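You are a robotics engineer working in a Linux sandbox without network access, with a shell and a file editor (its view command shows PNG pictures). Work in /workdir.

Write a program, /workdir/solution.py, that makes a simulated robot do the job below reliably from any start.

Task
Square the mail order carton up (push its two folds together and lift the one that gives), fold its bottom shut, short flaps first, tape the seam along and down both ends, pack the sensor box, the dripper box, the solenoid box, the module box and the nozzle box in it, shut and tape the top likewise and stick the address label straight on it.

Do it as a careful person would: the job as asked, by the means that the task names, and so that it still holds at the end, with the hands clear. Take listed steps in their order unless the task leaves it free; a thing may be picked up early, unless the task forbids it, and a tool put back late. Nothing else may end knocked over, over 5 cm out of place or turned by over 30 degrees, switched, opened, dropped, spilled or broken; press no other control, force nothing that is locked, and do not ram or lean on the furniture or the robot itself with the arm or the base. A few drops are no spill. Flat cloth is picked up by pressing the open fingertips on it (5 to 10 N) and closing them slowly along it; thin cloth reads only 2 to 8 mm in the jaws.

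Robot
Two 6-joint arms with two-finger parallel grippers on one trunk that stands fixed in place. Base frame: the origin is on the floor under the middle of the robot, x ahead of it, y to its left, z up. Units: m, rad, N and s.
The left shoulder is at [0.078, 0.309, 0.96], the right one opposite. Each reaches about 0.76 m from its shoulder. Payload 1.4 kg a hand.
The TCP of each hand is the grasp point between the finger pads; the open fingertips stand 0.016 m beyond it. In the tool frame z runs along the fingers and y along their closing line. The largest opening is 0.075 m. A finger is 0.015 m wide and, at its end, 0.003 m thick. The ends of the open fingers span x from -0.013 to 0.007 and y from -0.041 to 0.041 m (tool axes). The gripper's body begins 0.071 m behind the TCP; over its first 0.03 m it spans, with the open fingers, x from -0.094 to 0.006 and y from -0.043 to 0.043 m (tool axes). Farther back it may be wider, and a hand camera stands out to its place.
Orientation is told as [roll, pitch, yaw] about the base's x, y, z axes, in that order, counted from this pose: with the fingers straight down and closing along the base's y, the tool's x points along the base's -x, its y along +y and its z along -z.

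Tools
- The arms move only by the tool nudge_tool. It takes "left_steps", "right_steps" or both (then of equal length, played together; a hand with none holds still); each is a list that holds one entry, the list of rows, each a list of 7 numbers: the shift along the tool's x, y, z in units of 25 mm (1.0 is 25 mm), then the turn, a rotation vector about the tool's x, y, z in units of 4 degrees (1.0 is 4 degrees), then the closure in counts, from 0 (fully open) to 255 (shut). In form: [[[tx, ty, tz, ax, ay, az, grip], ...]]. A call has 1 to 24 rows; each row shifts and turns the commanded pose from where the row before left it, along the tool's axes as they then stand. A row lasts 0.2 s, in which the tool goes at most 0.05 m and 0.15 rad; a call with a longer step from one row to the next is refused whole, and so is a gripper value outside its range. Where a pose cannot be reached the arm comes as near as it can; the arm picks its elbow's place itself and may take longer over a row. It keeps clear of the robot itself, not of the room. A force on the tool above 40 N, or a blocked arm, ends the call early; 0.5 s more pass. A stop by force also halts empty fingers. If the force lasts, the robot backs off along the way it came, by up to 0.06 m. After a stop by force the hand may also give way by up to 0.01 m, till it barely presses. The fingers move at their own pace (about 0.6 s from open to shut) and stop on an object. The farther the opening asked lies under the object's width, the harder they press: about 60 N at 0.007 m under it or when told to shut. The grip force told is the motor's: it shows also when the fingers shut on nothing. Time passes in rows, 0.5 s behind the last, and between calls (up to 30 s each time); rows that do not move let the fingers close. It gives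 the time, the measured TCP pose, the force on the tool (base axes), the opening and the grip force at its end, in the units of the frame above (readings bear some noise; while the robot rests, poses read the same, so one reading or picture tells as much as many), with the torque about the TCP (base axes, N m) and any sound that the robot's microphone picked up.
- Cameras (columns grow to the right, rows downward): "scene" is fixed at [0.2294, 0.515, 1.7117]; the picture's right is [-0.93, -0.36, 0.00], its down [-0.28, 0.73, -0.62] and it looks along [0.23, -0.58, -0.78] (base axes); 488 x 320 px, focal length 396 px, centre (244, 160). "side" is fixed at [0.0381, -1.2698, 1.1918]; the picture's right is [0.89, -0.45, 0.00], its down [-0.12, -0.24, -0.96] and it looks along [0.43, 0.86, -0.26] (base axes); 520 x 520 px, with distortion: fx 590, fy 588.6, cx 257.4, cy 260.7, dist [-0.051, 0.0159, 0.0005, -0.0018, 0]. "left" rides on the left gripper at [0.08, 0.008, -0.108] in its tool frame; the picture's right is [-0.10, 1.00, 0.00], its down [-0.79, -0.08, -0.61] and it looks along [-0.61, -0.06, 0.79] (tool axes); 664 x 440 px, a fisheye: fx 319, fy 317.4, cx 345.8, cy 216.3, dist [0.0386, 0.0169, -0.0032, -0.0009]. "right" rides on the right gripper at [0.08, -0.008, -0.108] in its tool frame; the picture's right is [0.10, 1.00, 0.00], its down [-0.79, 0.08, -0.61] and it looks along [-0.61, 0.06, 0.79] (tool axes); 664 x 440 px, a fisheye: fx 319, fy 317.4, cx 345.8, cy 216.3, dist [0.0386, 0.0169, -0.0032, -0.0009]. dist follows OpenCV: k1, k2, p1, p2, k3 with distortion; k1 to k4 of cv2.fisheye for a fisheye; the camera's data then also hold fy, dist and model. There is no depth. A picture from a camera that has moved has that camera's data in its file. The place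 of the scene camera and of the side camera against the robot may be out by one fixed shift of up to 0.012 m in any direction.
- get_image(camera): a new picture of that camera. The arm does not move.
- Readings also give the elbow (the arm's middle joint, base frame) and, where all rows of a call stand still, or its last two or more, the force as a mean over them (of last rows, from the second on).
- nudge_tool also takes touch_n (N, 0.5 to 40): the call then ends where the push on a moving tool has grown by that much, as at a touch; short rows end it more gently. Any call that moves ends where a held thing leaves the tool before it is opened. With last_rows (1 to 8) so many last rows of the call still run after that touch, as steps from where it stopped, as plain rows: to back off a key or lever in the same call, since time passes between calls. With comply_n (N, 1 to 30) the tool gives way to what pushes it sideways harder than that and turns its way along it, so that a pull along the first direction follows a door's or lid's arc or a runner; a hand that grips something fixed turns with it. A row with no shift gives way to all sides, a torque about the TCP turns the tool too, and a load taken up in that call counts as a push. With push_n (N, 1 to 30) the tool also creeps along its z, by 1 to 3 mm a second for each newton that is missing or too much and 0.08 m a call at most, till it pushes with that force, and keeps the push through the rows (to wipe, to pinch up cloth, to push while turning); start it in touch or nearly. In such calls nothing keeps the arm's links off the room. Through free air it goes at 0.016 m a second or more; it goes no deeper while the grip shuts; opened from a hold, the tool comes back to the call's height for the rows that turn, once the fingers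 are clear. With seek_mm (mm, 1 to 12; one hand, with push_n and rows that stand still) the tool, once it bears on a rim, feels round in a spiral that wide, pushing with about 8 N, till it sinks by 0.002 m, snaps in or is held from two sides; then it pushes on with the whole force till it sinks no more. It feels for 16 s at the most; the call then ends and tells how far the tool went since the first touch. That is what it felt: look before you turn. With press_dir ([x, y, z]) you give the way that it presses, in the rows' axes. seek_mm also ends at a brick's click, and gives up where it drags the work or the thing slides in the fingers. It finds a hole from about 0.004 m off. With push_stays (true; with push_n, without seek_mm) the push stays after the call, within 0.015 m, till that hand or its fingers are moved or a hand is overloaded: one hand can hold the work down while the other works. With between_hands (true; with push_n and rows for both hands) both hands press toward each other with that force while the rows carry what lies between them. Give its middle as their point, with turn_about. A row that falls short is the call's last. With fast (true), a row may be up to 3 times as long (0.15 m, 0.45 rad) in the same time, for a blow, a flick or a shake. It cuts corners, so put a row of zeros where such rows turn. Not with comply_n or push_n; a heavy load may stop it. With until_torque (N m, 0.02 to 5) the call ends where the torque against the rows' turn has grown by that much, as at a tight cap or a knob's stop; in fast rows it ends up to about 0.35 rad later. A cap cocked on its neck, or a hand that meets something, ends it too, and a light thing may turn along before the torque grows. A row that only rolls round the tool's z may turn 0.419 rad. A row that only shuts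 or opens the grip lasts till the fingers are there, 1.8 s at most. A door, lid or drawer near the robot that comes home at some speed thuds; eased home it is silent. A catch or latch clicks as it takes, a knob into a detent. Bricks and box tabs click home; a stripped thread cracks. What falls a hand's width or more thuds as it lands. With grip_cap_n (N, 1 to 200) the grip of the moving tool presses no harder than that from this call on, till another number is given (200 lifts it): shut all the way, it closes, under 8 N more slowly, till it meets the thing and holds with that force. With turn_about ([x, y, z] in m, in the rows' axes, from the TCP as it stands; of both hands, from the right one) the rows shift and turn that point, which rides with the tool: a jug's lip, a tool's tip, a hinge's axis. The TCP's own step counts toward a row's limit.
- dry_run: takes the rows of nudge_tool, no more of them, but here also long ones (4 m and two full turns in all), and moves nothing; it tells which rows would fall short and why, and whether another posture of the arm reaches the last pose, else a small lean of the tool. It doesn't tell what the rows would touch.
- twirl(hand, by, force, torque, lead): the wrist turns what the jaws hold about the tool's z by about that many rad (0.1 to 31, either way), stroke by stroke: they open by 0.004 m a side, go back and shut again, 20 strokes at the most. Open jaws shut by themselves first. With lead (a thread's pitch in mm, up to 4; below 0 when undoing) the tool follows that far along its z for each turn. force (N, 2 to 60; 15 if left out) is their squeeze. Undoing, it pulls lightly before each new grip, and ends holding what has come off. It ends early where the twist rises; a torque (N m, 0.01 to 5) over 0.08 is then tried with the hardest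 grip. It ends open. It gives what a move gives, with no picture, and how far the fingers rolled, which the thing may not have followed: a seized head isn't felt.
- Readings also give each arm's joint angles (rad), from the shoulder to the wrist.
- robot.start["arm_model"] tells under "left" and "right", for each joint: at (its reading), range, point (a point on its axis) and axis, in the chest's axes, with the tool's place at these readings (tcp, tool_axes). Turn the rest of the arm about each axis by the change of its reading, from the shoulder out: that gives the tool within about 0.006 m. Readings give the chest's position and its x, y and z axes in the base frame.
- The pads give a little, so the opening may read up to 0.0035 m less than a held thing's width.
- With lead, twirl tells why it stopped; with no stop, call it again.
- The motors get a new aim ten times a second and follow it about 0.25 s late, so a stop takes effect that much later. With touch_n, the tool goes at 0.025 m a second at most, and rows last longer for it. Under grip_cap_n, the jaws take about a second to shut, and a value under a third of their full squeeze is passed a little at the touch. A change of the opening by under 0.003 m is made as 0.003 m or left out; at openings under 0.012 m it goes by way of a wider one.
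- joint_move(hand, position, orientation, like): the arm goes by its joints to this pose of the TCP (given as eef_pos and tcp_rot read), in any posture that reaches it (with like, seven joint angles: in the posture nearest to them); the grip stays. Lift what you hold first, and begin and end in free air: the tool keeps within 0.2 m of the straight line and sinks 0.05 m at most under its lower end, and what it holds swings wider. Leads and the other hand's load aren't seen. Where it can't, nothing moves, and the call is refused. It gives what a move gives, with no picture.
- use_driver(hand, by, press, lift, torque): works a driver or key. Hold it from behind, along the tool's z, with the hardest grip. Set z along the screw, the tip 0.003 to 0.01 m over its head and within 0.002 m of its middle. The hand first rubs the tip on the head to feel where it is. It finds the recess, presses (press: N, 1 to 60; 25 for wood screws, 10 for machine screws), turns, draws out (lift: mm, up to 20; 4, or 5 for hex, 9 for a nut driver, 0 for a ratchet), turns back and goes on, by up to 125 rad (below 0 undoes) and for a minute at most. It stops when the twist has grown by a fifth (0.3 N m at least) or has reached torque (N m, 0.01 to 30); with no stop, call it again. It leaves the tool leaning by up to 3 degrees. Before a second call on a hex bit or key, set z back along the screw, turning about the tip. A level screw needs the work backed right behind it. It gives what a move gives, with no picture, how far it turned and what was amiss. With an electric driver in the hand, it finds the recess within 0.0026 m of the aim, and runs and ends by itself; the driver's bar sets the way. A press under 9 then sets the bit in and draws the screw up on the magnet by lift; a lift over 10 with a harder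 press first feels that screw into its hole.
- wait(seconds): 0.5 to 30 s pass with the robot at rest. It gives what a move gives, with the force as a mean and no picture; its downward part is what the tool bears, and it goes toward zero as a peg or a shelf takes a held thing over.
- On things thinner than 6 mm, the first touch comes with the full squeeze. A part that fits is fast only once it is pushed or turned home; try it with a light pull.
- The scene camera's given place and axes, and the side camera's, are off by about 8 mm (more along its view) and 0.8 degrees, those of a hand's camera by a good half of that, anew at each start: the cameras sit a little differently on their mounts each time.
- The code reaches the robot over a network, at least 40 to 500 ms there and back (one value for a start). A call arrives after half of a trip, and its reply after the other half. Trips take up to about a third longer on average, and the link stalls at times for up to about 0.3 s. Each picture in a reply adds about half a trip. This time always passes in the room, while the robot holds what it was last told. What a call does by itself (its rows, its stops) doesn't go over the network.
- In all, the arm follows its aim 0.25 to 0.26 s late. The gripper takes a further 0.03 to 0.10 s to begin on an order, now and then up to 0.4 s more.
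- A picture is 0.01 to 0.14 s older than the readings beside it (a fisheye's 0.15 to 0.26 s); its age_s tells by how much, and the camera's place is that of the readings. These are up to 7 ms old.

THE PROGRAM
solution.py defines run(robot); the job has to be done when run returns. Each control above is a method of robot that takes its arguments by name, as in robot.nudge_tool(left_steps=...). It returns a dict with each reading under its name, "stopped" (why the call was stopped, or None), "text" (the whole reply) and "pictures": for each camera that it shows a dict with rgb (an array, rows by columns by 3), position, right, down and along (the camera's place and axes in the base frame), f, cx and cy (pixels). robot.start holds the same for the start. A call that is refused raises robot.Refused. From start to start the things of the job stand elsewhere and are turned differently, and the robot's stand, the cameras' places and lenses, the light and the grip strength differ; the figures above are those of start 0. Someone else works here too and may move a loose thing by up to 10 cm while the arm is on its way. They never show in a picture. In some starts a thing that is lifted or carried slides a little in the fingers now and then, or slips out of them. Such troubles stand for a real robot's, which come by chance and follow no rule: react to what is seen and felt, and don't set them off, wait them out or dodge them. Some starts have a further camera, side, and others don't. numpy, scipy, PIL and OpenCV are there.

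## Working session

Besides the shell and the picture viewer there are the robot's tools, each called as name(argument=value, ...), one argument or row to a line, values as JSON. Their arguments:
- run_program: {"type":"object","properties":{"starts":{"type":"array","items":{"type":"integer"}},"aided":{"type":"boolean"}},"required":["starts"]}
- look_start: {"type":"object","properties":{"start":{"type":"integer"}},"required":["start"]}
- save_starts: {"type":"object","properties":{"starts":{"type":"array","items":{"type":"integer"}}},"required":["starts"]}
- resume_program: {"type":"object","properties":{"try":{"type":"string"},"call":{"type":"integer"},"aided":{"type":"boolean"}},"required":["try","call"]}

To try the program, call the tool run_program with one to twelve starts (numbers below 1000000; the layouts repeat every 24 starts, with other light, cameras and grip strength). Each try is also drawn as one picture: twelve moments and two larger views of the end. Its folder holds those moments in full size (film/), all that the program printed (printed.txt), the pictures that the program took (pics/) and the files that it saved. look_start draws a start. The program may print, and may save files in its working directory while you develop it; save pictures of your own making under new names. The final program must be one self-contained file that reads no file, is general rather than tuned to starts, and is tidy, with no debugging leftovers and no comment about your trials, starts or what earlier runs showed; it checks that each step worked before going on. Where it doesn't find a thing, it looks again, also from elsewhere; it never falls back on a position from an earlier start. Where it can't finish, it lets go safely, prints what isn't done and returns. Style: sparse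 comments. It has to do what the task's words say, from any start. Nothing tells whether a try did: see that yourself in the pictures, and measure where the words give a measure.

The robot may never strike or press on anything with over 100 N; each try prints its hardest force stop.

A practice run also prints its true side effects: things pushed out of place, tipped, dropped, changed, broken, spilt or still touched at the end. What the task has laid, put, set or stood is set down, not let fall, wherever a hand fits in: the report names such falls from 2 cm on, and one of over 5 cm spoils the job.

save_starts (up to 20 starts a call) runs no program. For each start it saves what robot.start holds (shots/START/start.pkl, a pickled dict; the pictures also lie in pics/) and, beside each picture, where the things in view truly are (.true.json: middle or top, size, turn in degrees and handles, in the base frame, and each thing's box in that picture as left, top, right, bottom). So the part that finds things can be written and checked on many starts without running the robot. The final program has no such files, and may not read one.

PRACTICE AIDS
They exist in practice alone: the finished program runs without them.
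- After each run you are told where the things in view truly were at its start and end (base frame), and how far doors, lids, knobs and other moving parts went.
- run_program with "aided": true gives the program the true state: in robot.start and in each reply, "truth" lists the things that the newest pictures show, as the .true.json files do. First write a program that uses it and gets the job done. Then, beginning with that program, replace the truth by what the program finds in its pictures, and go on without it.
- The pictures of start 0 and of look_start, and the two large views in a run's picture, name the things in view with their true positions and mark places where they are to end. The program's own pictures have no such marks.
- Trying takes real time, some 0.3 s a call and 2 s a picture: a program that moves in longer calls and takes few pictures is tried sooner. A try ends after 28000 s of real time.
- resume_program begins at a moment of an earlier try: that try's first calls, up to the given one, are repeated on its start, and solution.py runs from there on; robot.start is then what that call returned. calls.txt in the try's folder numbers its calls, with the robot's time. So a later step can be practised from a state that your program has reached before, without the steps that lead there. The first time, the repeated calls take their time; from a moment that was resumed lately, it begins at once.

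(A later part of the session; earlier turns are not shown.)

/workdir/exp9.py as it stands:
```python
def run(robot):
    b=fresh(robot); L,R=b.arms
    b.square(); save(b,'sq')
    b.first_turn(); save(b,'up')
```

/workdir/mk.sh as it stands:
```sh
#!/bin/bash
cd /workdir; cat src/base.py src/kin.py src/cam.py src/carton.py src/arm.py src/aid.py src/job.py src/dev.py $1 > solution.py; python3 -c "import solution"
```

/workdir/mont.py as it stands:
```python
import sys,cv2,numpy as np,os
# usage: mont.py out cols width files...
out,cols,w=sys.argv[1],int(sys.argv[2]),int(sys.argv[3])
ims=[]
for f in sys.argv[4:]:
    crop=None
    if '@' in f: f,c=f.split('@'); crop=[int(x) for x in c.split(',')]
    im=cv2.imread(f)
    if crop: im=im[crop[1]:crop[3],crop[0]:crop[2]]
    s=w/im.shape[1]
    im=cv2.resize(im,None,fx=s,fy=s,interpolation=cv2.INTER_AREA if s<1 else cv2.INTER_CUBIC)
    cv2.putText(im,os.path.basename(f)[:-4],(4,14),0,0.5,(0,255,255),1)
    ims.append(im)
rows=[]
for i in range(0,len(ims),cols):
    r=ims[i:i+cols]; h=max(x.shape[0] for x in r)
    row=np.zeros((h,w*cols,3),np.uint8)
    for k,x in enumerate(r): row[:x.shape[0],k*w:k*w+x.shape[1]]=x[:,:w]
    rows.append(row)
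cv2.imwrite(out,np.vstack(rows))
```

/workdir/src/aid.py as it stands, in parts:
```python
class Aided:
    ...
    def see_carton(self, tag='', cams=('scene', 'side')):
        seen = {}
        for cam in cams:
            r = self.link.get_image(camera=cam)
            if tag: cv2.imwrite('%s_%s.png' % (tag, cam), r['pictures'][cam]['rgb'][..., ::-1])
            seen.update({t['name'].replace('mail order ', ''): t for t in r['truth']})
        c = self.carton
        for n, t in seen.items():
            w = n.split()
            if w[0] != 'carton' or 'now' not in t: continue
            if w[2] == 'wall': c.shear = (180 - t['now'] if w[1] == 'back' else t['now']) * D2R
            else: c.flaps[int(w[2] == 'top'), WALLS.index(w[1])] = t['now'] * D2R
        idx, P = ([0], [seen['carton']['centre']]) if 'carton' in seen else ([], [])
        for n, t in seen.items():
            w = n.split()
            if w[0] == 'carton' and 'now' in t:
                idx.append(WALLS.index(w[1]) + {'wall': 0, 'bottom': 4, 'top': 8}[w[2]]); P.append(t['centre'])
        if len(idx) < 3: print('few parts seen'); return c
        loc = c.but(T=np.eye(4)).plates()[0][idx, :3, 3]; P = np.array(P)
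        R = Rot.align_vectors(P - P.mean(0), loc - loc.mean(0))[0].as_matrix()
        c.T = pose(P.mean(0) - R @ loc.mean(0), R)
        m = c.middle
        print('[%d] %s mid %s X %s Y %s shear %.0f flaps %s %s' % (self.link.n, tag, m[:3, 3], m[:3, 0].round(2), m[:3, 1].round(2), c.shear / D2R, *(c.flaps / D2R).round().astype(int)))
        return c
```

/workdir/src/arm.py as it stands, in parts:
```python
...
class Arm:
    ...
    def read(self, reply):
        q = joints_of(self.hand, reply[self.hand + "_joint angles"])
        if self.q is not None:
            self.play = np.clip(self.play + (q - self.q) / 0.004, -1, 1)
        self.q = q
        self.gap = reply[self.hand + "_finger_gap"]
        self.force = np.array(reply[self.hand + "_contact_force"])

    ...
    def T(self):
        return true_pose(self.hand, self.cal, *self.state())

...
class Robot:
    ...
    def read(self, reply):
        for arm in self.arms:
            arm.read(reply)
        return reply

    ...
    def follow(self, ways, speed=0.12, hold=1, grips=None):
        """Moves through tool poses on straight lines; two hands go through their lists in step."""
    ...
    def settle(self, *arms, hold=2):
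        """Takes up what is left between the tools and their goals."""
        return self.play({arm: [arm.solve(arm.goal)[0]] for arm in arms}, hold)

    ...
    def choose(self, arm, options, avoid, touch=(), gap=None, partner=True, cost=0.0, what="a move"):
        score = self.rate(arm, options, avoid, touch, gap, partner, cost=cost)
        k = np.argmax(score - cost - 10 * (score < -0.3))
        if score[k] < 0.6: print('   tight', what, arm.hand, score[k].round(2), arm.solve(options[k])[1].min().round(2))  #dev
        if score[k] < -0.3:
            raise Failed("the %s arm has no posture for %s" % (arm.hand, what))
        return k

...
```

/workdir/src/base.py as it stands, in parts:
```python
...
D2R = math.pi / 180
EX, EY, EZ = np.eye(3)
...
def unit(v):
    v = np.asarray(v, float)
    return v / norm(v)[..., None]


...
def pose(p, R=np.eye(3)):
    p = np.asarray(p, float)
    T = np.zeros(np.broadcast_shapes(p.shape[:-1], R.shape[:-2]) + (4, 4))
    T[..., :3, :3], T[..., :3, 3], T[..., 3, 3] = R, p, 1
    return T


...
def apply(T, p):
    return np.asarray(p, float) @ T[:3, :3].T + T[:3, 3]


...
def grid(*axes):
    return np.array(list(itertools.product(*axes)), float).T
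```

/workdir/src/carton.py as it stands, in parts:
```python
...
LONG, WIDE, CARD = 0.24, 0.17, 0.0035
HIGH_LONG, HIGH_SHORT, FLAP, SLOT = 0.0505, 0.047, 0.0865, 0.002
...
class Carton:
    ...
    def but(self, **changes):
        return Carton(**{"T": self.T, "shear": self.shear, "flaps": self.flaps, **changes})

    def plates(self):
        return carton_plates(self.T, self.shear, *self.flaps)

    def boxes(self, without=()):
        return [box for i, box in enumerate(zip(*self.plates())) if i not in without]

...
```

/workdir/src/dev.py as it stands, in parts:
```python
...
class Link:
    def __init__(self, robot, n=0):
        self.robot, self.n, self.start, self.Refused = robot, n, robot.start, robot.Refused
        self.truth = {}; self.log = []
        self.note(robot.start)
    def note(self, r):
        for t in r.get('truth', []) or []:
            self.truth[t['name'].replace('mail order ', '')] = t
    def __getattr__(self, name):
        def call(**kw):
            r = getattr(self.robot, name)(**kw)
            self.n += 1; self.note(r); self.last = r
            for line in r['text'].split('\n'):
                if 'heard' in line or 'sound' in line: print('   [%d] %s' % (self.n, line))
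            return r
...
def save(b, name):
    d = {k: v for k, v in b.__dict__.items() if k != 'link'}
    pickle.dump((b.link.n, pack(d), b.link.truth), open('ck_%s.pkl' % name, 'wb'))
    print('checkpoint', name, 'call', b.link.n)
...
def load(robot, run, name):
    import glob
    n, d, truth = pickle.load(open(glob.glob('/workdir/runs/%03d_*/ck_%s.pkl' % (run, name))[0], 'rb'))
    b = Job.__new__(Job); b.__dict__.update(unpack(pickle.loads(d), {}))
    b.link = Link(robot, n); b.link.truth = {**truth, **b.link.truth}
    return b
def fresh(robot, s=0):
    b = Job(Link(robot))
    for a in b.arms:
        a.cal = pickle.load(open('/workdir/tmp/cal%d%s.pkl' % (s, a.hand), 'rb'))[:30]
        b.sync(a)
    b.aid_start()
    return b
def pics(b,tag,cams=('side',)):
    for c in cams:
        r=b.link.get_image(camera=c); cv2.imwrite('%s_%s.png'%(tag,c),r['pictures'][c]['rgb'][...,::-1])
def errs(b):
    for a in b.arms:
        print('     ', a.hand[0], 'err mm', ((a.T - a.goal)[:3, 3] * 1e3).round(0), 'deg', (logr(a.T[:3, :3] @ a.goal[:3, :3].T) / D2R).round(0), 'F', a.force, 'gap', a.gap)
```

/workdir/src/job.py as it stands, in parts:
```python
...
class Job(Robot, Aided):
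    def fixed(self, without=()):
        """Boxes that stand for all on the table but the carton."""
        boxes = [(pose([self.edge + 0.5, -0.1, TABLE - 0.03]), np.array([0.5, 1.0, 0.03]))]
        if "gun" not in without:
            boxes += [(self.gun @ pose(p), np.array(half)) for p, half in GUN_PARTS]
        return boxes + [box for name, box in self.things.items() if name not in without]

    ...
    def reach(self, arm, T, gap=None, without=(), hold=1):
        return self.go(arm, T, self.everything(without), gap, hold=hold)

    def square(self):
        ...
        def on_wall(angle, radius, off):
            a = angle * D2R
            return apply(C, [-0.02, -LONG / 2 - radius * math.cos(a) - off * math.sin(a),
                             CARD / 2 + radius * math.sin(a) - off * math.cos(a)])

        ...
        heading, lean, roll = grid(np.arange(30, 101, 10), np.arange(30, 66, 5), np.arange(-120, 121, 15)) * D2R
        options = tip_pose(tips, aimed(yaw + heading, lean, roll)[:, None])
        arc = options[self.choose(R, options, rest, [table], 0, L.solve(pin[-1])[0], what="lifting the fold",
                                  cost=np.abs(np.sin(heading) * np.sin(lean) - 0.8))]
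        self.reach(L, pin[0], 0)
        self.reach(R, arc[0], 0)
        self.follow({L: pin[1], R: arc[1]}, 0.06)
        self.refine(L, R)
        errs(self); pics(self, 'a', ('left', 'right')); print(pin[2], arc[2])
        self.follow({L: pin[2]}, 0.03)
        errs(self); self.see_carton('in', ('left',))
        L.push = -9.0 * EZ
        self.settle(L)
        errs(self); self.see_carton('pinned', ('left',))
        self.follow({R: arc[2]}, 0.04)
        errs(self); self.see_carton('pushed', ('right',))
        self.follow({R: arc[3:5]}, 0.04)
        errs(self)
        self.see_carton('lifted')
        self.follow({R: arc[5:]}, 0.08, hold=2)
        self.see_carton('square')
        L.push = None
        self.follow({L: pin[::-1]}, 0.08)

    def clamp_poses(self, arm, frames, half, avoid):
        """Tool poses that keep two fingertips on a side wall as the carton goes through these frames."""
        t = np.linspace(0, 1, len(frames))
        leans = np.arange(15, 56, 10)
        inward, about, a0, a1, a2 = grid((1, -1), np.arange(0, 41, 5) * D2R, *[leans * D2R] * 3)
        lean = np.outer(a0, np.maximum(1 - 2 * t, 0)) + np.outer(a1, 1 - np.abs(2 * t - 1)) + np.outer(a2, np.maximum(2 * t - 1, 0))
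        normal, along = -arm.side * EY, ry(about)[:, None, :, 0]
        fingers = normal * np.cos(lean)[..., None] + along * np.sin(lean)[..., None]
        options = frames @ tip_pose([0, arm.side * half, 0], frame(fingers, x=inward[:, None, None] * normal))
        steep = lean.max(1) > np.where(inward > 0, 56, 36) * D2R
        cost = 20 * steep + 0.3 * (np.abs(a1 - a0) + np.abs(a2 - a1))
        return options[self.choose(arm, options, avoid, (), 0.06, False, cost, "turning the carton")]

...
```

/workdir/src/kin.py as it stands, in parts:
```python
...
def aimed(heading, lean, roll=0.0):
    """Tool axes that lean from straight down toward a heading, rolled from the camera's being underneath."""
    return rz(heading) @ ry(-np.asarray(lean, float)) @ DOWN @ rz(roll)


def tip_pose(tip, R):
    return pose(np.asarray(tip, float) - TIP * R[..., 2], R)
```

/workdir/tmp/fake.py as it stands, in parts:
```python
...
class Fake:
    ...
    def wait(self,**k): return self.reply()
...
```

run_program(
  starts=[0],
  aided=true,
)

```text
start 0: the program crashed; ended at 38 s after 25 calls; force stops 0; side effects: none; picture: runs/016_start0/film.png
truly, at the start (base frame, m): mail order carton middle [0.53, -0.195, 0.742], turned -90.0 degrees; sensor box middle [0.725, -0.097, 0.76], turned -152.0 degrees; mail order carton inside top [0.485, -0.195, 0.828], turned -90.0 degrees; dripper box middle [0.408, 0.034, 0.757], turned 169.0 degrees; solenoid box middle [0.668, 0.163, 0.76], turned 23.0 degrees; module box middle [0.424, 0.176, 0.756], turned -95.0 degrees; nozzle box middle [0.62, -0.018, 0.755], turned 13.0 degrees; address label middle [0.705, 0.045, 0.815], turned -90.0 degrees; mail order carton front bottom flap middle [0.436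, -0.195, 0.742], turned to 0.0 degrees (shut 90.0, open 0.0); mail order carton left bottom flap middle [0.44, -0.16, 0.749], turned to 0.0 degrees (shut 90.0, open 0.0); mail order carton back bottom flap middle [0.436, -0.365, 0.752], turned to 0.0 degrees (shut 90.0, open 0.0); mail order carton left wall middle [0.53, -0.16, 0.749], turned to 2.0 degrees (shut 90.0, open 0.0); mail order carton right bottom flap middle [0.44, -0.4, 0.745], turned to -0.0 degrees (shut 90.0, open 0.0); mail order carton back wall middle [0.53, -0.365, 0.752], turned to 178.0 degrees (shut 90.0, open 0.0); mail order carton right wall middle [0.53, -0.4, 0.745], turned to 2.0 degrees (shut 90.0, open 0.0); mail order carton left top flap middle [0.62, -0.16, 0.749], turned to 0.0 degrees (shut 90.0, open 0.0)
truly, at the end (base frame, m): sensor box middle [0.725, -0.097, 0.76], turned -152.0 degrees; mail order carton inside top [0.49, -0.196, 0.829], turned -90.0 degrees; dripper box middle [0.408, 0.034, 0.757], turned 169.0 degrees; solenoid box middle [0.668, 0.163, 0.76], turned 23.0 degrees; module box middle [0.424, 0.176, 0.756], turned -95.0 degrees; nozzle box middle [0.62, -0.018, 0.755], turned 13.0 degrees; address label middle [0.705, 0.045, 0.815], turned -90.0 degrees; mail order carton front bottom flap middle [0.441, -0.196, 0.742], turned to -0.0 degrees (shut 90.0, open 0.0); mail order carton left bottom flap middle [0.445, -0.161, 0.749], turned to -0.9 degrees (shut 90.0, open 0.0); mail order carton back wall middle [0.534, -0.367, 0.752], turned to 178.0 degrees (shut 90.0, open 0.0); mail order carton back bottom flap middle [0.44, -0.366, 0.752], turned to 0.0 degrees (shut 90.0, open 0.0); mail order carton right wall middle [0.534, -0.402, 0.745], turned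 to 2.0 degrees (shut 90.0, open 0.0); mail order carton right bottom flap middle [0.444, -0.401, 0.745], turned to -0.0 degrees (shut 90.0, open 0.0); mail order carton back top flap middle [0.628, -0.367, 0.752], turned to 0.0 degrees (shut 90.0, open 0.0); mail order carton right top flap middle [0.624, -0.402, 0.745], turned to -0.0 degrees (shut 90.0, open 0.0); mail order carton left wall middle [0.535, -0.162, 0.749], turned to 2.0 degrees (shut 90.0, open 0.0)
truly, parts that move: mail order carton front bottom flap turns from 90 (shut) to 0 (open) degrees: 0 at the start, 0 to 0 on the way, -0 at the end; mail order carton left bottom flap turns from 90 (shut) to 0 (open) degrees: 0 at the start, -0.9 to 0 on the way, -0.9 at the end; mail order carton back bottom flap turns from 90 (shut) to 0 (open) degrees: 0 at the start, 0 to 0 on the way, 0 at the end; mail order carton left wall turns from 90 (shut) to 0 (open) degrees: 2 at the start, 2 to 2 on the way, 2 at the end; mail order carton right bottom flap turns from 90 (shut) to 0 (open) degrees: -0 at the start, -0 to -0 on the way, -0 at the end; mail order carton back wall turns from 90 (shut) to 0 (open) degrees: 178 at the start, 178 to 178 on the way, 178 at the end; mail order carton right wall turns from 90 (shut) to 0 (open) degrees: 2 at the start, 2 to 2 on the way, 2 at the end; mail order carton left top flap turns from 90 (shut) to 0 (open) degrees: 0 at the start, 0 to 0 on the way, 0 at the end
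.819 -0.574  0.753]
 [ 0.     0.     0.     1.   ]] [[-0.802 -0.281  0.527  0.502]
 [ 0.144  0.765  0.628 -0.491]
 [-0.579  0.579 -0.574  0.75 ]
 [ 0.     0.     0.     1.   ]]
      l err mm [-3. -2.  4.] deg [-0. -0.  0.] F [-4.2  9.5  3.9] gap 0.0
      r err mm [0. 1. 2.] deg [0. 0. 0.] F [-7.7  6.6  3.7] gap 0.0
[13] in mid [ 0.534 -0.282  0.747] X [ 1. -0. -0.] Y [0. 1. 0.] shear 2 flaps [0 0 0 0] [0 0 0 0]
      l err mm [-3. -5.  0.] deg [-1.  0. -0.] F [-0.8  2.2 10.4] gap 0.0
      r err mm [0. 1. 2.] deg [0. 0. 0.] F [-7.   5.5  3.4] gap 0.0
[15] pinned mid [ 0.535 -0.283  0.747] X [ 1. -0. -0.] Y [0. 1. 0.] shear 2 flaps [0 0 0 0] [0 0 0 0]
      l err mm [-3. -5.  0.] deg [-0. -0. -1.] F [-2.4  1.4 11.6] gap 0.0
      r err mm [  0. -11.   6.] deg [-0. -1. -1.] F [ 3.6 -8.9 -0.5] gap 0.0
[17] pushed mid [ 0.535 -0.283  0.747] X [ 1. -0. -0.] Y [0. 1. 0.] shear 2 flaps [0 0 0 0] [0 0 0 0]
      l err mm [-3. -5.  0.] deg [-0. -0. -1.] F [-2.5  1.4 10.9] gap 0.0
      r err mm [-0. -7. -4.] deg [-1.  0. -1.] F [ 4.3 -5.2 -2.1] gap 0.0
[20] lifted mid [ 0.535 -0.283  0.747] X [ 1. -0.  0.] Y [ 0.  1. -0.] shear 2 flaps [ 0  0  0 -1] [0 0 0 0]
[24] square mid [ 0.535 -0.283  0.747] X [ 1. -0.  0.] Y [0. 1. 0.] shear 2 flaps [ 0  0  0 -1] [0 0 0 0]
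checkpoint sq call 25
   tight turning the carton left -1.09 0.04
Traceback (most recent call last):
  File "solution.py", line 880, in run
    b.first_turn(); save(b,'up')
    ~~~~~~~~~~~~^^
  File "solution.py", line 795, in first_turn
    frames, ways, side = self.tip_over(LONG / 2 + CARD, (0.45, -0.17))
                         ~~~~~~~~~~~~~^^^^^^^^^^^^^^^^^^^^^^^^^^^^^^^^
  File "solution.py", line 789, in tip_over
    ways = {arm: self.clamp_poses(arm, frames, half, self.fixed()) for arm in self.arms}
                 ~~~~~~~~~~~~~~~~^^^^^^^^^^^^^^^^^^^^^^^^^^^^^^^^^
  File "solution.py", line 773, in clamp_poses
    return options[self.choose(arm, options, avoid, (), 0.06, False, cost, "turning the carton")]
                   ~~~~~~~~~~~^^^^^^^^^^^^^^^^^^^^^^^^^^^^^^^^^^^^^^^^^^^^^^^^^^^^^^^^^^^^^^^^^^
  File "solution.py", line 602, in choose
    raise Failed("the %s arm has no posture for %s" % (arm.hand, what))
<run_path>.Failed: the left arm has no posture for turning the carton
```

```bash
cd /workdir; r=runs/016_start0; head -12 $r/printed.txt; python3 mont.py tmp/m.png 3 500 $r/a_left.png@200,80,500,280 $r/in_left.png@200,80,500,280 $r/pinned_left.png@200,80,500,280 $r/a_right.png@200,80,500,280 $r/pushed_right.png@200,80,500,280 $r/lifted_side.png@100,200,400,400
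```

```text
      l err mm [-2.  1. -2.] deg [ 0.  0. -0.] F [ 1.7 -7.9 -3.3] gap 0.0
      r err mm [-0.  1.  1.] deg [0. 0. 0.] F [-7.9  7.   4.1] gap 0.0
[[ 0.342  0.539  0.77   0.391]
 [ 0.94  -0.196 -0.28  -0.216]
 [-0.     0.819 -0.574  0.753]
 [ 0.     0.     0.     1.   ]] [[-0.802 -0.281  0.527  0.502]
 [ 0.144  0.765  0.628 -0.491]
 [-0.579  0.579 -0.574  0.75 ]
 [ 0.     0.     0.     1.   ]]
      l err mm [-3. -2.  4.] deg [-0. -0.  0.] F [-4.2  9.5  3.9] gap 0.0
      r err mm [0. 1. 2.] deg [0. 0. 0.] F [-7.7  6.6  3.7] gap 0.0
[13] in mid [ 0.534 -0.282  0.747] X [ 1. -0. -0.] Y [0. 1. 0.] shear 2 flaps [0 0 0 0] [0 0 0 0]
```

View /workdir/tmp/m.png

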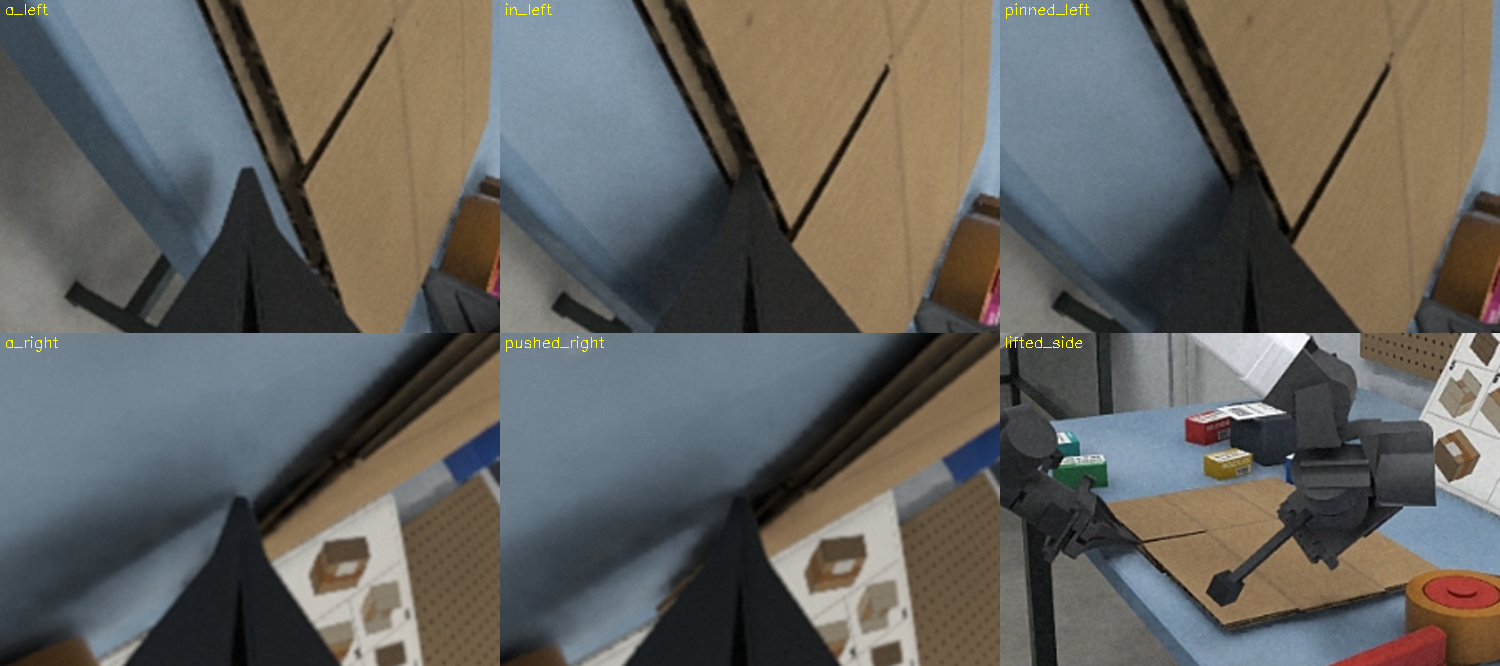

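```bash
cd /workdir; python3 - <<'E'
s=open('src/job.py').read()
a=s.index("        errs(self); pics(self, 'a'"); b=s.index("        self.see_carton('square')")
s=s[:a]+'''        self.follow({L: pin[2]}, 0.03)
        L.push = -12.0 * EZ
        self.settle(L)
        errs(self); self.see_carton('pinned', ('left',))
        inward = unit(pin[2, :3, 3] - arc[2, :3, 3])
        for k, push in ((2, 4 * inward), (3, 6 * inward + 3 * EZ), (4, 4 * inward + 3 * EZ), (5, 2 * inward + 2 * EZ)):
            R.push = push
            self.follow({R: arc[k]}, 0.04, hold=0)
            errs(self); self.see_carton('k%d' % k, ('side',))
        R.push = None
        self.follow({R: arc[6:]}, 0.08, hold=2)
        errs(self)
'''+s[b:]
s=s.replace("apply(C, [-0.02, -LONG","apply(C, [-0.03, -LONG")
open('src/job.py','w').write(s)
E
./mk.sh exp9.py
```

```text
(no output)
```

run_program(
  starts=[0],
  aided=true,
)

```text
start 0: the program ran to its end; ended at 71 s after 46 calls; force stops 0; side effects: none; picture: runs/017_start0/film.png
truly, at the start (base frame, m): mail order carton middle [0.53, -0.195, 0.742], turned -90.0 degrees; sensor box middle [0.725, -0.097, 0.76], turned -152.0 degrees; mail order carton inside top [0.485, -0.195, 0.828], turned -90.0 degrees; dripper box middle [0.408, 0.034, 0.757], turned 169.0 degrees; solenoid box middle [0.668, 0.163, 0.76], turned 23.0 degrees; module box middle [0.424, 0.176, 0.756], turned -95.0 degrees; nozzle box middle [0.62, -0.018, 0.755], turned 13.0 degrees; address label middle [0.705, 0.045, 0.815], turned -90.0 degrees; mail order carton front bottom flap middle [0.436, -0.195, 0.742], turned to 0.0 degrees (shut 90.0, open 0.0); mail order carton left bottom flap middle [0.44, -0.16, 0.749],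 turned to 0.0 degrees (shut 90.0, open 0.0); mail order carton back bottom flap middle [0.436, -0.365, 0.752], turned to 0.0 degrees (shut 90.0, open 0.0); mail order carton left wall middle [0.53, -0.16, 0.749], turned to 2.0 degrees (shut 90.0, open 0.0); mail order carton right bottom flap middle [0.44, -0.4, 0.745], turned to -0.0 degrees (shut 90.0, open 0.0); mail order carton back wall middle [0.53, -0.365, 0.752], turned to 178.0 degrees (shut 90.0, open 0.0); mail order carton right wall middle [0.53, -0.4, 0.745], turned to 2.0 degrees (shut 90.0, open 0.0); mail order carton left top flap middle [0.62, -0.16, 0.749], turned to 0.0 degrees (shut 90.0, open 0.0)
truly, at the end (base frame, m): mail order carton middle [0.458, -0.048, 0.742], turned -90.0 degrees; sensor box middle [0.737, -0.098, 0.76], turned -153.0 degrees; mail order carton inside top [0.414, -0.048, 0.828], turned -90.0 degrees; dripper box middle [0.399, 0.098, 0.757], turned -178.0 degrees; solenoid box middle [0.668, 0.163, 0.76], turned 23.0 degrees; module box middle [0.424, 0.176, 0.756], turned -95.0 degrees; nozzle box middle [0.633, 0.036, 0.755], turned -51.0 degrees; address label middle [0.705, 0.045, 0.815], turned -90.0 degrees; mail order carton left wall middle [0.458, 0.011, 0.803], turned to 42.5 degrees (shut 90.0, open 0.0); mail order carton left bottom flap middle [0.368, 0.01, 0.802], turned to 1.3 degrees (shut 90.0, open 0.0); mail order carton left top flap middle [0.548, 0.01, 0.802], turned to 1.2 degrees (shut 90.0, open 0.0); mail order carton right wall middle [0.457, -0.232, 0.8], turned to 42.5 degrees (shut 90.0, open 0.0); mail order carton right bottom flap middle [0.367, -0.232, 0.8], turned to 0.0 degrees (shut 90.0, open 0.0); mail order carton right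 top flap middle [0.547, -0.232, 0.8], turned to -0.0 degrees (shut 90.0, open 0.0); mail order carton back wall middle [0.458, -0.173, 0.86], turned to 137.5 degrees (shut 90.0, open 0.0); mail order carton front bottom flap middle [0.364, -0.048, 0.742], turned to 0.0 degrees (shut 90.0, open 0.0)
truly, parts that move: mail order carton front bottom flap turns from 90 (shut) to 0 (open) degrees: 0 at the start, 0 to 0 on the way, 0 at the end; mail order carton left bottom flap turns from 90 (shut) to 0 (open) degrees: 0 at the start, -0.7 to 1.5 on the way, 1.3 at the end; mail order carton back bottom flap turns from 90 (shut) to 0 (open) degrees: 0 at the start, 0 to 0 on the way, 0 at the end; mail order carton left wall turns from 90 (shut) to 0 (open) degrees: 2 at the start, 2 to 79.8 on the way, 42.5 at the end; mail order carton right bottom flap turns from 90 (shut) to 0 (open) degrees: -0 at the start, -0 to -0 on the way, 0 at the end; mail order carton back wall turns from 90 (shut) to 0 (open) degrees: 178 at the start, 90.9 to 178 on the way, 137.5 at the end; mail order carton right wall turns from 90 (shut) to 0 (open) degrees: 2 at the start, 2 to 89.1 on the way, 42.5 at the end; mail order carton left top flap turns from 90 (shut) to 0 (open) degrees: 0 at the start, 0 to 1.2 on the way, 1.2 at the end
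      l err mm [-3. -2. -1.] deg [-0. -0. -0.] F [-4.5  6.1 14.7] gap 0.0
      r err mm [0. 0. 3.] deg [0. 0. 0.] F [ 3.3 -6.4 -1.3] gap 0.0
[12] pinned mid [ 0.534 -0.282  0.747] X [ 1. -0.  0.] Y [0. 1. 0.] shear 2 flaps [ 0  0  0 -1] [0 0 0 0]
      l err mm [-3. -2. -1.] deg [ 0. -0. -0.] F [-2.7  5.5 15.3] gap 0.0
      r err mm [-6. -7.  5.] deg [ 2.  0. -1.] F [  1.9 -11.9  -0.3] gap 0.0
[14] k2 mid [ 0.534 -0.282  0.747] X [1. 0. 0.] Y [-0.  1. -0.] shear 2 flaps [ 0  0  0 -1] [0 0 0 0]
      l err mm [-3. -1. -1.] deg [ 0. -0. -0.] F [-3.1  7.1 15.3] gap 0.0
      r err mm [-0. -4.  4.] deg [ 1. -0. -1.] F [  4.3 -11.3  -3.6] gap 0.0
[16] k3 mid [ 0.537 -0.275  0.761] X [ 1.    0.02 -0.  ] Y [-0.02  1.    0.  ] shear 12 flaps [ 0  0  0 -1] [0 0 0 0]
      l err mm [-3. -1. -1.] deg [ 0. -0. -0.] F [-1.8  4.9 14.8] gap 0.0
      r err mm [-2.  0.  3.] deg [ 1.  0. -1.] F [ 4.7 -9.  -2.2] gap 0.0
[18] k4 mid [ 0.537 -0.268  0.78 ] X [ 1.    0.02 -0.  ] Y [-0.02  1.    0.  ] shear 25 flaps [ 0  0  0 -1] [0 0 0 0]
      l err mm [-3. -1. -1.] deg [ 0. -0. -0.] F [-2.3  4.6 14.1] gap 0.0
      r err mm [-2. -4.  4.] deg [ 1.  0. -1.] F [ 3.4 -8.4 -0.8] gap 0.0
[20] k5 mid [ 0.537 -0.258  0.796] X [1.   0.02 0.  ] Y [-0.02  1.    0.  ] shear 38 flaps [ 0  0  0 -1] [0 0 0 0]
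      l err mm [-2. -0. -1.] deg [ 1. -0. -0.] F [-3.7  5.4 15. ] gap 0.0
      r err mm [ 4. -5. -2.] deg [-1. -1. -1.] F [-5.4  2.8  1.1] gap 0.0
[24] square mid [ 0.536 -0.19   0.828] X [ 1.    0.03 -0.  ] Y [-0.03  1.    0.  ] shear 89 flaps [ 0  0  0 -1] [0 0 0 0]
checkpoint sq call 25
[31] before mid [ 0.555 -0.188  0.827] X [ 1.    0.05 -0.  ] Y [-0.05  1.    0.  ] shear 78 flaps [0 0 0 2] [0 0 0 0]
[34] clamped mid [ 0.534 -0.211  0.886] X [0.99 0.11 0.  ] Y [-0.09  0.86 -0.5 ] shear 47 flaps [0 0 0 1] [0 0 0 0]
[37] half mid [ 0.48  -0.146  0.871] X [0.99 0.11 0.01] Y [-0.1   0.92 -0.39] shear 49 flaps [0 0 0 1] [0 0 0 1]
[40] over mid [ 0.464 -0.122  0.821] X [ 1. -0. -0.] Y [ 0.  1. -0.] shear 65 flaps [0 0 0 1] [0 0 0 1]
[43] down mid [ 0.458 -0.105  0.809] X [ 1.   -0.01 -0.  ] Y [0.01 1.   0.  ] shear 51 flaps [0 0 0 1] [0 0 0 1]
[46] free mid [ 0.458 -0.111  0.801] X [ 1. -0. -0.] Y [0. 1. 0.] shear 42 flaps [0 0 0 1] [0 0 0 1]
checkpoint up call 46
```

```bash
cd /workdir; r=runs/017_start0; python3 mont.py tmp/m.png 4 390 $r/square_side.png@40,120,420,430 $r/before_side.png@40,120,420,430 $r/clamped_side.png@40,120,420,430 $r/half_side.png@40,120,420,430 $r/square_scene.png@130,10,400,260 $r/before_scene.png@130,10,400,260 $r/clamped_scene.png@130,10,400,260 $r/half_scene.png@130,10,400,260
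```

```text
(no output)
```

View /workdir/tmp/m.png

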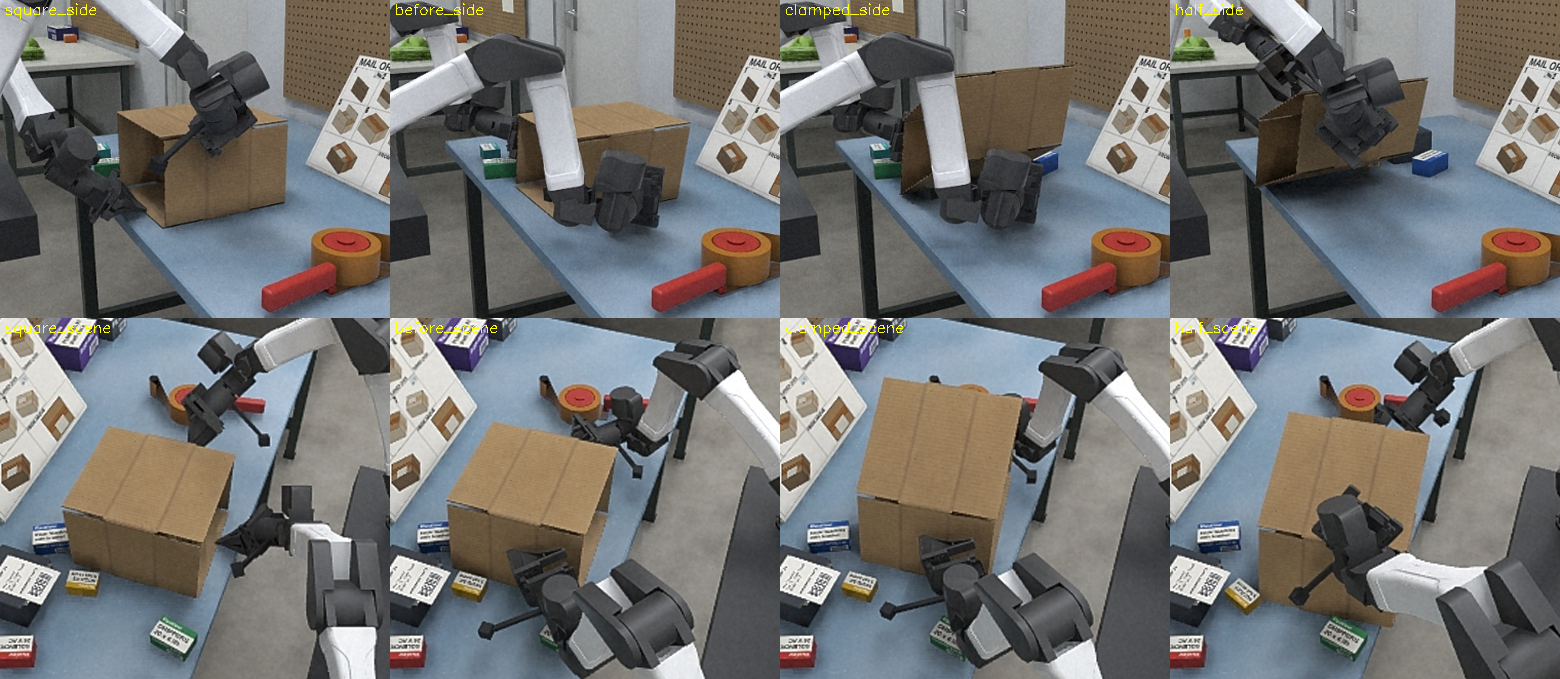

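```bash
cd /workdir; python3 - <<'E'
s=open('src/job.py').read()
a=s.index("        errs(self); self.see_carton('pinned'"); b=s.index("    def clamp_poses")
s=s[:a]+'''        inward = unit(pin[2, :3, 3] - arc[2, :3, 3])
        for k, push in ((2, 4 * inward), (3, 6 * inward + 3 * EZ), (4, 4 * inward + 3 * EZ), (5, 2 * inward + 2 * EZ)):
            R.push = push
            self.follow({R: arc[k]}, 0.04, hold=0)
        R.push = None
        self.follow({R: arc[6:9]}, 0.08, hold=2)
        self.see_carton('square')
        self.pin = pin

'''+s[b:]
open('src/job.py','w').write(s)
s=open('src/aid.py').read()
s=s.replace("print('[%d] %s mid","print('[%d %.0fs] %s mid").replace("(self.link.n, tag, m[:3, 3]","(self.link.n, self.link.t, tag, m[:3, 3]")
open('src/aid.py','w').write(s)
s=open('src/dev.py').read()
s=s.replace("self.note(r); self.last = r","self.note(r); self.last = r; self.t = r.get('time_s', self.t)").replace("self.truth = {}; self.log = []","self.truth = {}; self.t = 0")
open('src/dev.py','w').write(s)
E
cat > exp11.py <<'E'
def run(robot):
    b=fresh(robot); L,R=b.arms
    b.square(); save(b,'sq'); c=b.carton; A=R.goal[:3,:3]; C=c.T.copy()
    def w(angle,radius=0.13,off=CARD,x=-0.03):
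        a=angle*D2R
        return tip_pose(apply(C,[x,-LONG/2-radius*math.cos(a)-off*math.sin(a),CARD/2+radius*math.sin(a)-off*math.cos(a)]),A)
    last=85
    for a in (105,120,100,85,70,55,133,115,100,85,70,55):
        b.follow({R:[w(t) for t in np.linspace(last,a,2+abs(a-last)//12)[1:]]},0.08,hold=3); last=a
        b.see_carton('a%d'%a,('side',))
    for i in range(3):
        b.link.wait(seconds=4); b.see_carton('wait',('side',))
E
./mk.sh exp11.py
```

```text
(no output)
```

run_program(
  starts=[0],
  aided=true,
)

```text
start 0: the program ran to its end; ended at 72 s after 48 calls; force stops 0; side effects: order carton front bottom is still touched; picture: runs/018_start0/film.png
truly, at the start (base frame, m): mail order carton middle [0.53, -0.195, 0.742], turned -90.0 degrees; sensor box middle [0.725, -0.097, 0.76], turned -152.0 degrees; mail order carton inside top [0.485, -0.195, 0.828], turned -90.0 degrees; dripper box middle [0.408, 0.034, 0.757], turned 169.0 degrees; solenoid box middle [0.668, 0.163, 0.76], turned 23.0 degrees; module box middle [0.424, 0.176, 0.756], turned -95.0 degrees; nozzle box middle [0.62, -0.018, 0.755], turned 13.0 degrees; address label middle [0.705, 0.045, 0.815], turned -90.0 degrees; mail order carton front bottom flap middle [0.436, -0.195, 0.742], turned to 0.0 degrees (shut 90.0, open 0.0); mail order carton left bottom flap middle [0.44, -0.16, 0.749], turned to 0.0 degrees (shut 90.0, open 0.0); mail order carton back bottom flap middle [0.436, -0.365, 0.752], turned to 0.0 degrees (shut 90.0, open 0.0); mail order carton left wall middle [0.53, -0.16, 0.749], turned to 2.0 degrees (shut 90.0, open 0.0); mail order carton right bottom flap middle [0.44, -0.4, 0.745], turned to -0.0 degrees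 (shut 90.0, open 0.0); mail order carton back wall middle [0.53, -0.365, 0.752], turned to 178.0 degrees (shut 90.0, open 0.0); mail order carton right wall middle [0.53, -0.4, 0.745], turned to 2.0 degrees (shut 90.0, open 0.0); mail order carton left top flap middle [0.62, -0.16, 0.749], turned to 0.0 degrees (shut 90.0, open 0.0)
truly, at the end (base frame, m): mail order carton middle [0.537, -0.189, 0.742], turned -88.0 degrees; sensor box middle [0.725, -0.097, 0.76], turned -152.0 degrees; mail order carton inside top [0.492, -0.191, 0.829], turned -88.0 degrees; dripper box middle [0.408, 0.034, 0.757], turned 169.0 degrees; solenoid box middle [0.668, 0.163, 0.76], turned 23.0 degrees; module box middle [0.424, 0.176, 0.756], turned -95.0 degrees; nozzle box middle [0.62, -0.014, 0.755], turned 8.0 degrees; address label middle [0.705, 0.045, 0.815], turned -90.0 degrees; mail order carton front bottom flap middle [0.443, -0.193, 0.742], turned to -0.0 degrees (shut 90.0, open 0.0); mail order carton right wall middle [0.542, -0.34, 0.823], turned to 70.1 degrees (shut 90.0, open 0.0); mail order carton right bottom flap middle [0.452, -0.343, 0.823], turned to -0.0 degrees (shut 90.0, open 0.0); mail order carton right top flap middle [0.632, -0.336, 0.823], turned to -0.0 degrees (shut 90.0, open 0.0); mail order carton left bottom flap middle [0.443, -0.099, 0.824], turned to -0.7 degrees (shut 90.0, open 0.0); mail order carton back bottom flap middle [0.445, -0.25, 0.905], turned to 0.0 degrees (shut 90.0, open 0.0); mail order carton back wall middle [0.539, -0.247, 0.905], turned to 109.9 degrees (shut 90.0, open 0.0); mail order carton left wall middle [0.533, -0.096, 0.824], turned to 70.1 degrees (shut 90.0, open 0.0)
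truly, parts that move: mail order carton front bottom flap turns from 90 (shut) to 0 (open) degrees: 0 at the start, -0.1 to 0.1 on the way, -0 at the end; mail order carton left bottom flap turns from 90 (shut) to 0 (open) degrees: 0 at the start, -0.7 to 0 on the way, -0.7 at the end; mail order carton back bottom flap turns from 90 (shut) to 0 (open) degrees: 0 at the start, 0 to 0 on the way, 0 at the end; mail order carton left wall turns from 90 (shut) to 0 (open) degrees: 2 at the start, 2 to 70.1 on the way, 70.1 at the end; mail order carton right bottom flap turns from 90 (shut) to 0 (open) degrees: -0 at the start, -0 to -0 on the way, -0 at the end; mail order carton back wall turns from 90 (shut) to 0 (open) degrees: 178 at the start, 47.2 to 178 on the way, 109.9 at the end; mail order carton right wall turns from 90 (shut) to 0 (open) degrees: 2 at the start, 2 to 132.8 on the way, 70.1 at the end; mail order carton left top flap turns from 90 (shut) to 0 (open) degrees: 0 at the start, 0 to 0 on the way, 0 at the end
[18 32s] square mid [ 0.537 -0.207  0.826] X [ 1.    0.04 -0.  ] Y [-0.04  1.   -0.  ] shear 78 flaps [ 0  0  0 -1] [0 0 0 0]
checkpoint sq call 18
[20 35s] a105 mid [ 0.536 -0.172  0.827] X [1.   0.04 0.  ] Y [-0.04  1.    0.  ] shear 102 flaps [ 0  0  0 -1] [0 0 0 0]
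[22 36s] a120 mid [ 0.535 -0.149  0.818] X [ 1.    0.04 -0.  ] Y [-0.04  1.    0.  ] shear 118 flaps [ 0  0  0 -1] [0 0 0 0]
[24 39s] a100 mid [ 0.536 -0.175  0.828] X [1.   0.04 0.  ] Y [-0.04  1.   -0.  ] shear 100 flaps [ 0  0  0 -1] [0 0 0 0]
[26 40s] a85 mid [ 0.537 -0.199  0.828] X [1.   0.03 0.  ] Y [-0.03  1.   -0.  ] shear 83 flaps [ 0  0  0 -1] [0 0 0 0]
[28 42s] a70 mid [ 0.538 -0.22   0.823] X [ 1.    0.04 -0.  ] Y [-0.04  1.   -0.  ] shear 68 flaps [ 0  0  0 -1] [0 0 0 0]
[30 44s] a55 mid [ 0.538 -0.236  0.814] X [1.   0.04 0.  ] Y [-0.04  1.    0.  ] shear 56 flaps [ 0  0  0 -1] [0 0 0 0]
[32 48s] a133 mid [ 0.534 -0.131  0.806] X [1.   0.04 0.  ] Y [-0.04  1.   -0.  ] shear 133 flaps [ 0  0  0 -1] [0 0 0 0]
[34 50s] a115 mid [ 0.535 -0.152  0.82 ] X [1.   0.04 0.  ] Y [-0.04  1.   -0.  ] shear 116 flaps [ 0  0  0 -1] [0 0 0 0]
[36 52s] a100 mid [ 0.536 -0.175  0.827] X [1.   0.04 0.  ] Y [-0.04  1.   -0.  ] shear 99 flaps [ 0  0  0 -1] [0 0 0 0]
[38 54s] a85 mid [ 0.537 -0.198  0.828] X [1.   0.04 0.  ] Y [-0.04  1.   -0.  ] shear 84 flaps [ 0  0  0 -1] [0 0 0 0]
[40 55s] a70 mid [ 0.538 -0.218  0.824] X [ 1.    0.04 -0.  ] Y [-0.04  1.    0.  ] shear 70 flaps [ 0  0  0 -1] [0 0 0 0]
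[42 57s] a55 mid [ 0.538 -0.218  0.823] X [1.   0.04 0.  ] Y [-0.04  1.   -0.  ] shear 70 flaps [ 0  0  0 -1] [0 0 0 0]
[44 62s] wait mid [ 0.538 -0.218  0.823] X [1.   0.04 0.  ] Y [-0.04  1.   -0.  ] shear 70 flaps [ 0  0  0 -1] [0 0 0 0]
[46 67s] wait mid [ 0.538 -0.218  0.823] X [1.   0.04 0.  ] Y [-0.04  1.   -0.  ] shear 70 flaps [ 0  0  0 -1] [0 0 0 0]
[48 71s] wait mid [ 0.538 -0.218  0.823] X [1.   0.04 0.  ] Y [-0.04  1.   -0.  ] shear 70 flaps [ 0  0  0 -1] [0 0 0 0]
```

```bash
cd /workdir; cat > exp12.py <<'E'
def on_flap(c, i, angle, radius, along, off=0.0, end=0):
    f = c.flaps.copy(); f[end, i] = angle * D2R
    P = c.but(flaps=f).plates()[0][4 + 4 * end + i]
    s = 2 * end - 1
    return apply(P, [s * (radius - FLAP / 2), along, -CARD / 2 - off])
def run(robot):
    b=load(robot,18,'sq'); L,R=b.arms; c=b.carton
    table,*rest=b.fixed()
    sq=c.but(shear=math.pi/2)
    tips=[on_flap(sq,1,a,r,0.02) for a,r in ((0,0.06),(30,0.06),(60,0.06),(90,0.055),(115,0.05),(135,0.045))]
    print(np.array(tips))
    heading, lean, roll = grid(np.arange(-30, 41, 10), np.arange(40, 81, 5), np.arange(-120, 121, 15)) * D2R
    A=aimed(heading,lean,roll)
    opt=tip_pose(tips,A[:,None])
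    k=b.choose(R,opt,rest+[table]+sq.boxes(without=(5,6,1)),(),0,cost=np.abs(lean-1.2)); print(heading[k]/D2R,lean[k]/D2R,roll[k]/D2R)
    A=A[k]
    def w(a,r,off=0): return tip_pose(on_flap(c.but(shear=min(90,c.shear/D2R+a/4)*D2R),1,a,r,0.02,off),A)
    b.follow({R:pose([0,-0.06,0])@R.goal})
    b.see_carton('rest',('side',))
    b.reach(R,w(0,0.06,0.03))
    b.see_carton('pre',('side',))
    b.follow({R:[w(0,0.06),w(20,0.06),w(45,0.06)]},0.05,hold=2); b.see_carton('p45',('side',))
    b.follow({R:[w(70,0.06),w(90,0.055)]},0.05,hold=2); b.see_carton('p90',('side',))
    b.follow({R:[w(60,0.06),w(30,0.06),w(10,0.06)]},0.05,hold=2); b.see_carton('r',('side',))
    b.follow({R:[w(30,0.06),w(60,0.06),w(90,0.055),w(115,0.05),w(135,0.045)]},0.05,hold=2); b.see_carton('p135',('side','right')); errs(b)
    b.follow({R:[w(110,0.05),w(85,0.055),w(50,0.06)]},0.05,hold=2); b.see_carton('r2',('side',))
    b.follow({R:[w(85,0.055),w(115,0.05),w(135,0.04),w(160,0.03)]},0.05,hold=2); b.see_carton('p160',('side','right')); errs(b)
    b.follow({R:[w(130,0.04),w(110,0.05),w(85,0.055),w(50,0.06)]},0.05,hold=2); b.see_carton('r3',('side','right'))
    save(b,'fold')
E
./mk.sh exp12.py
```

```text
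(no output)
```

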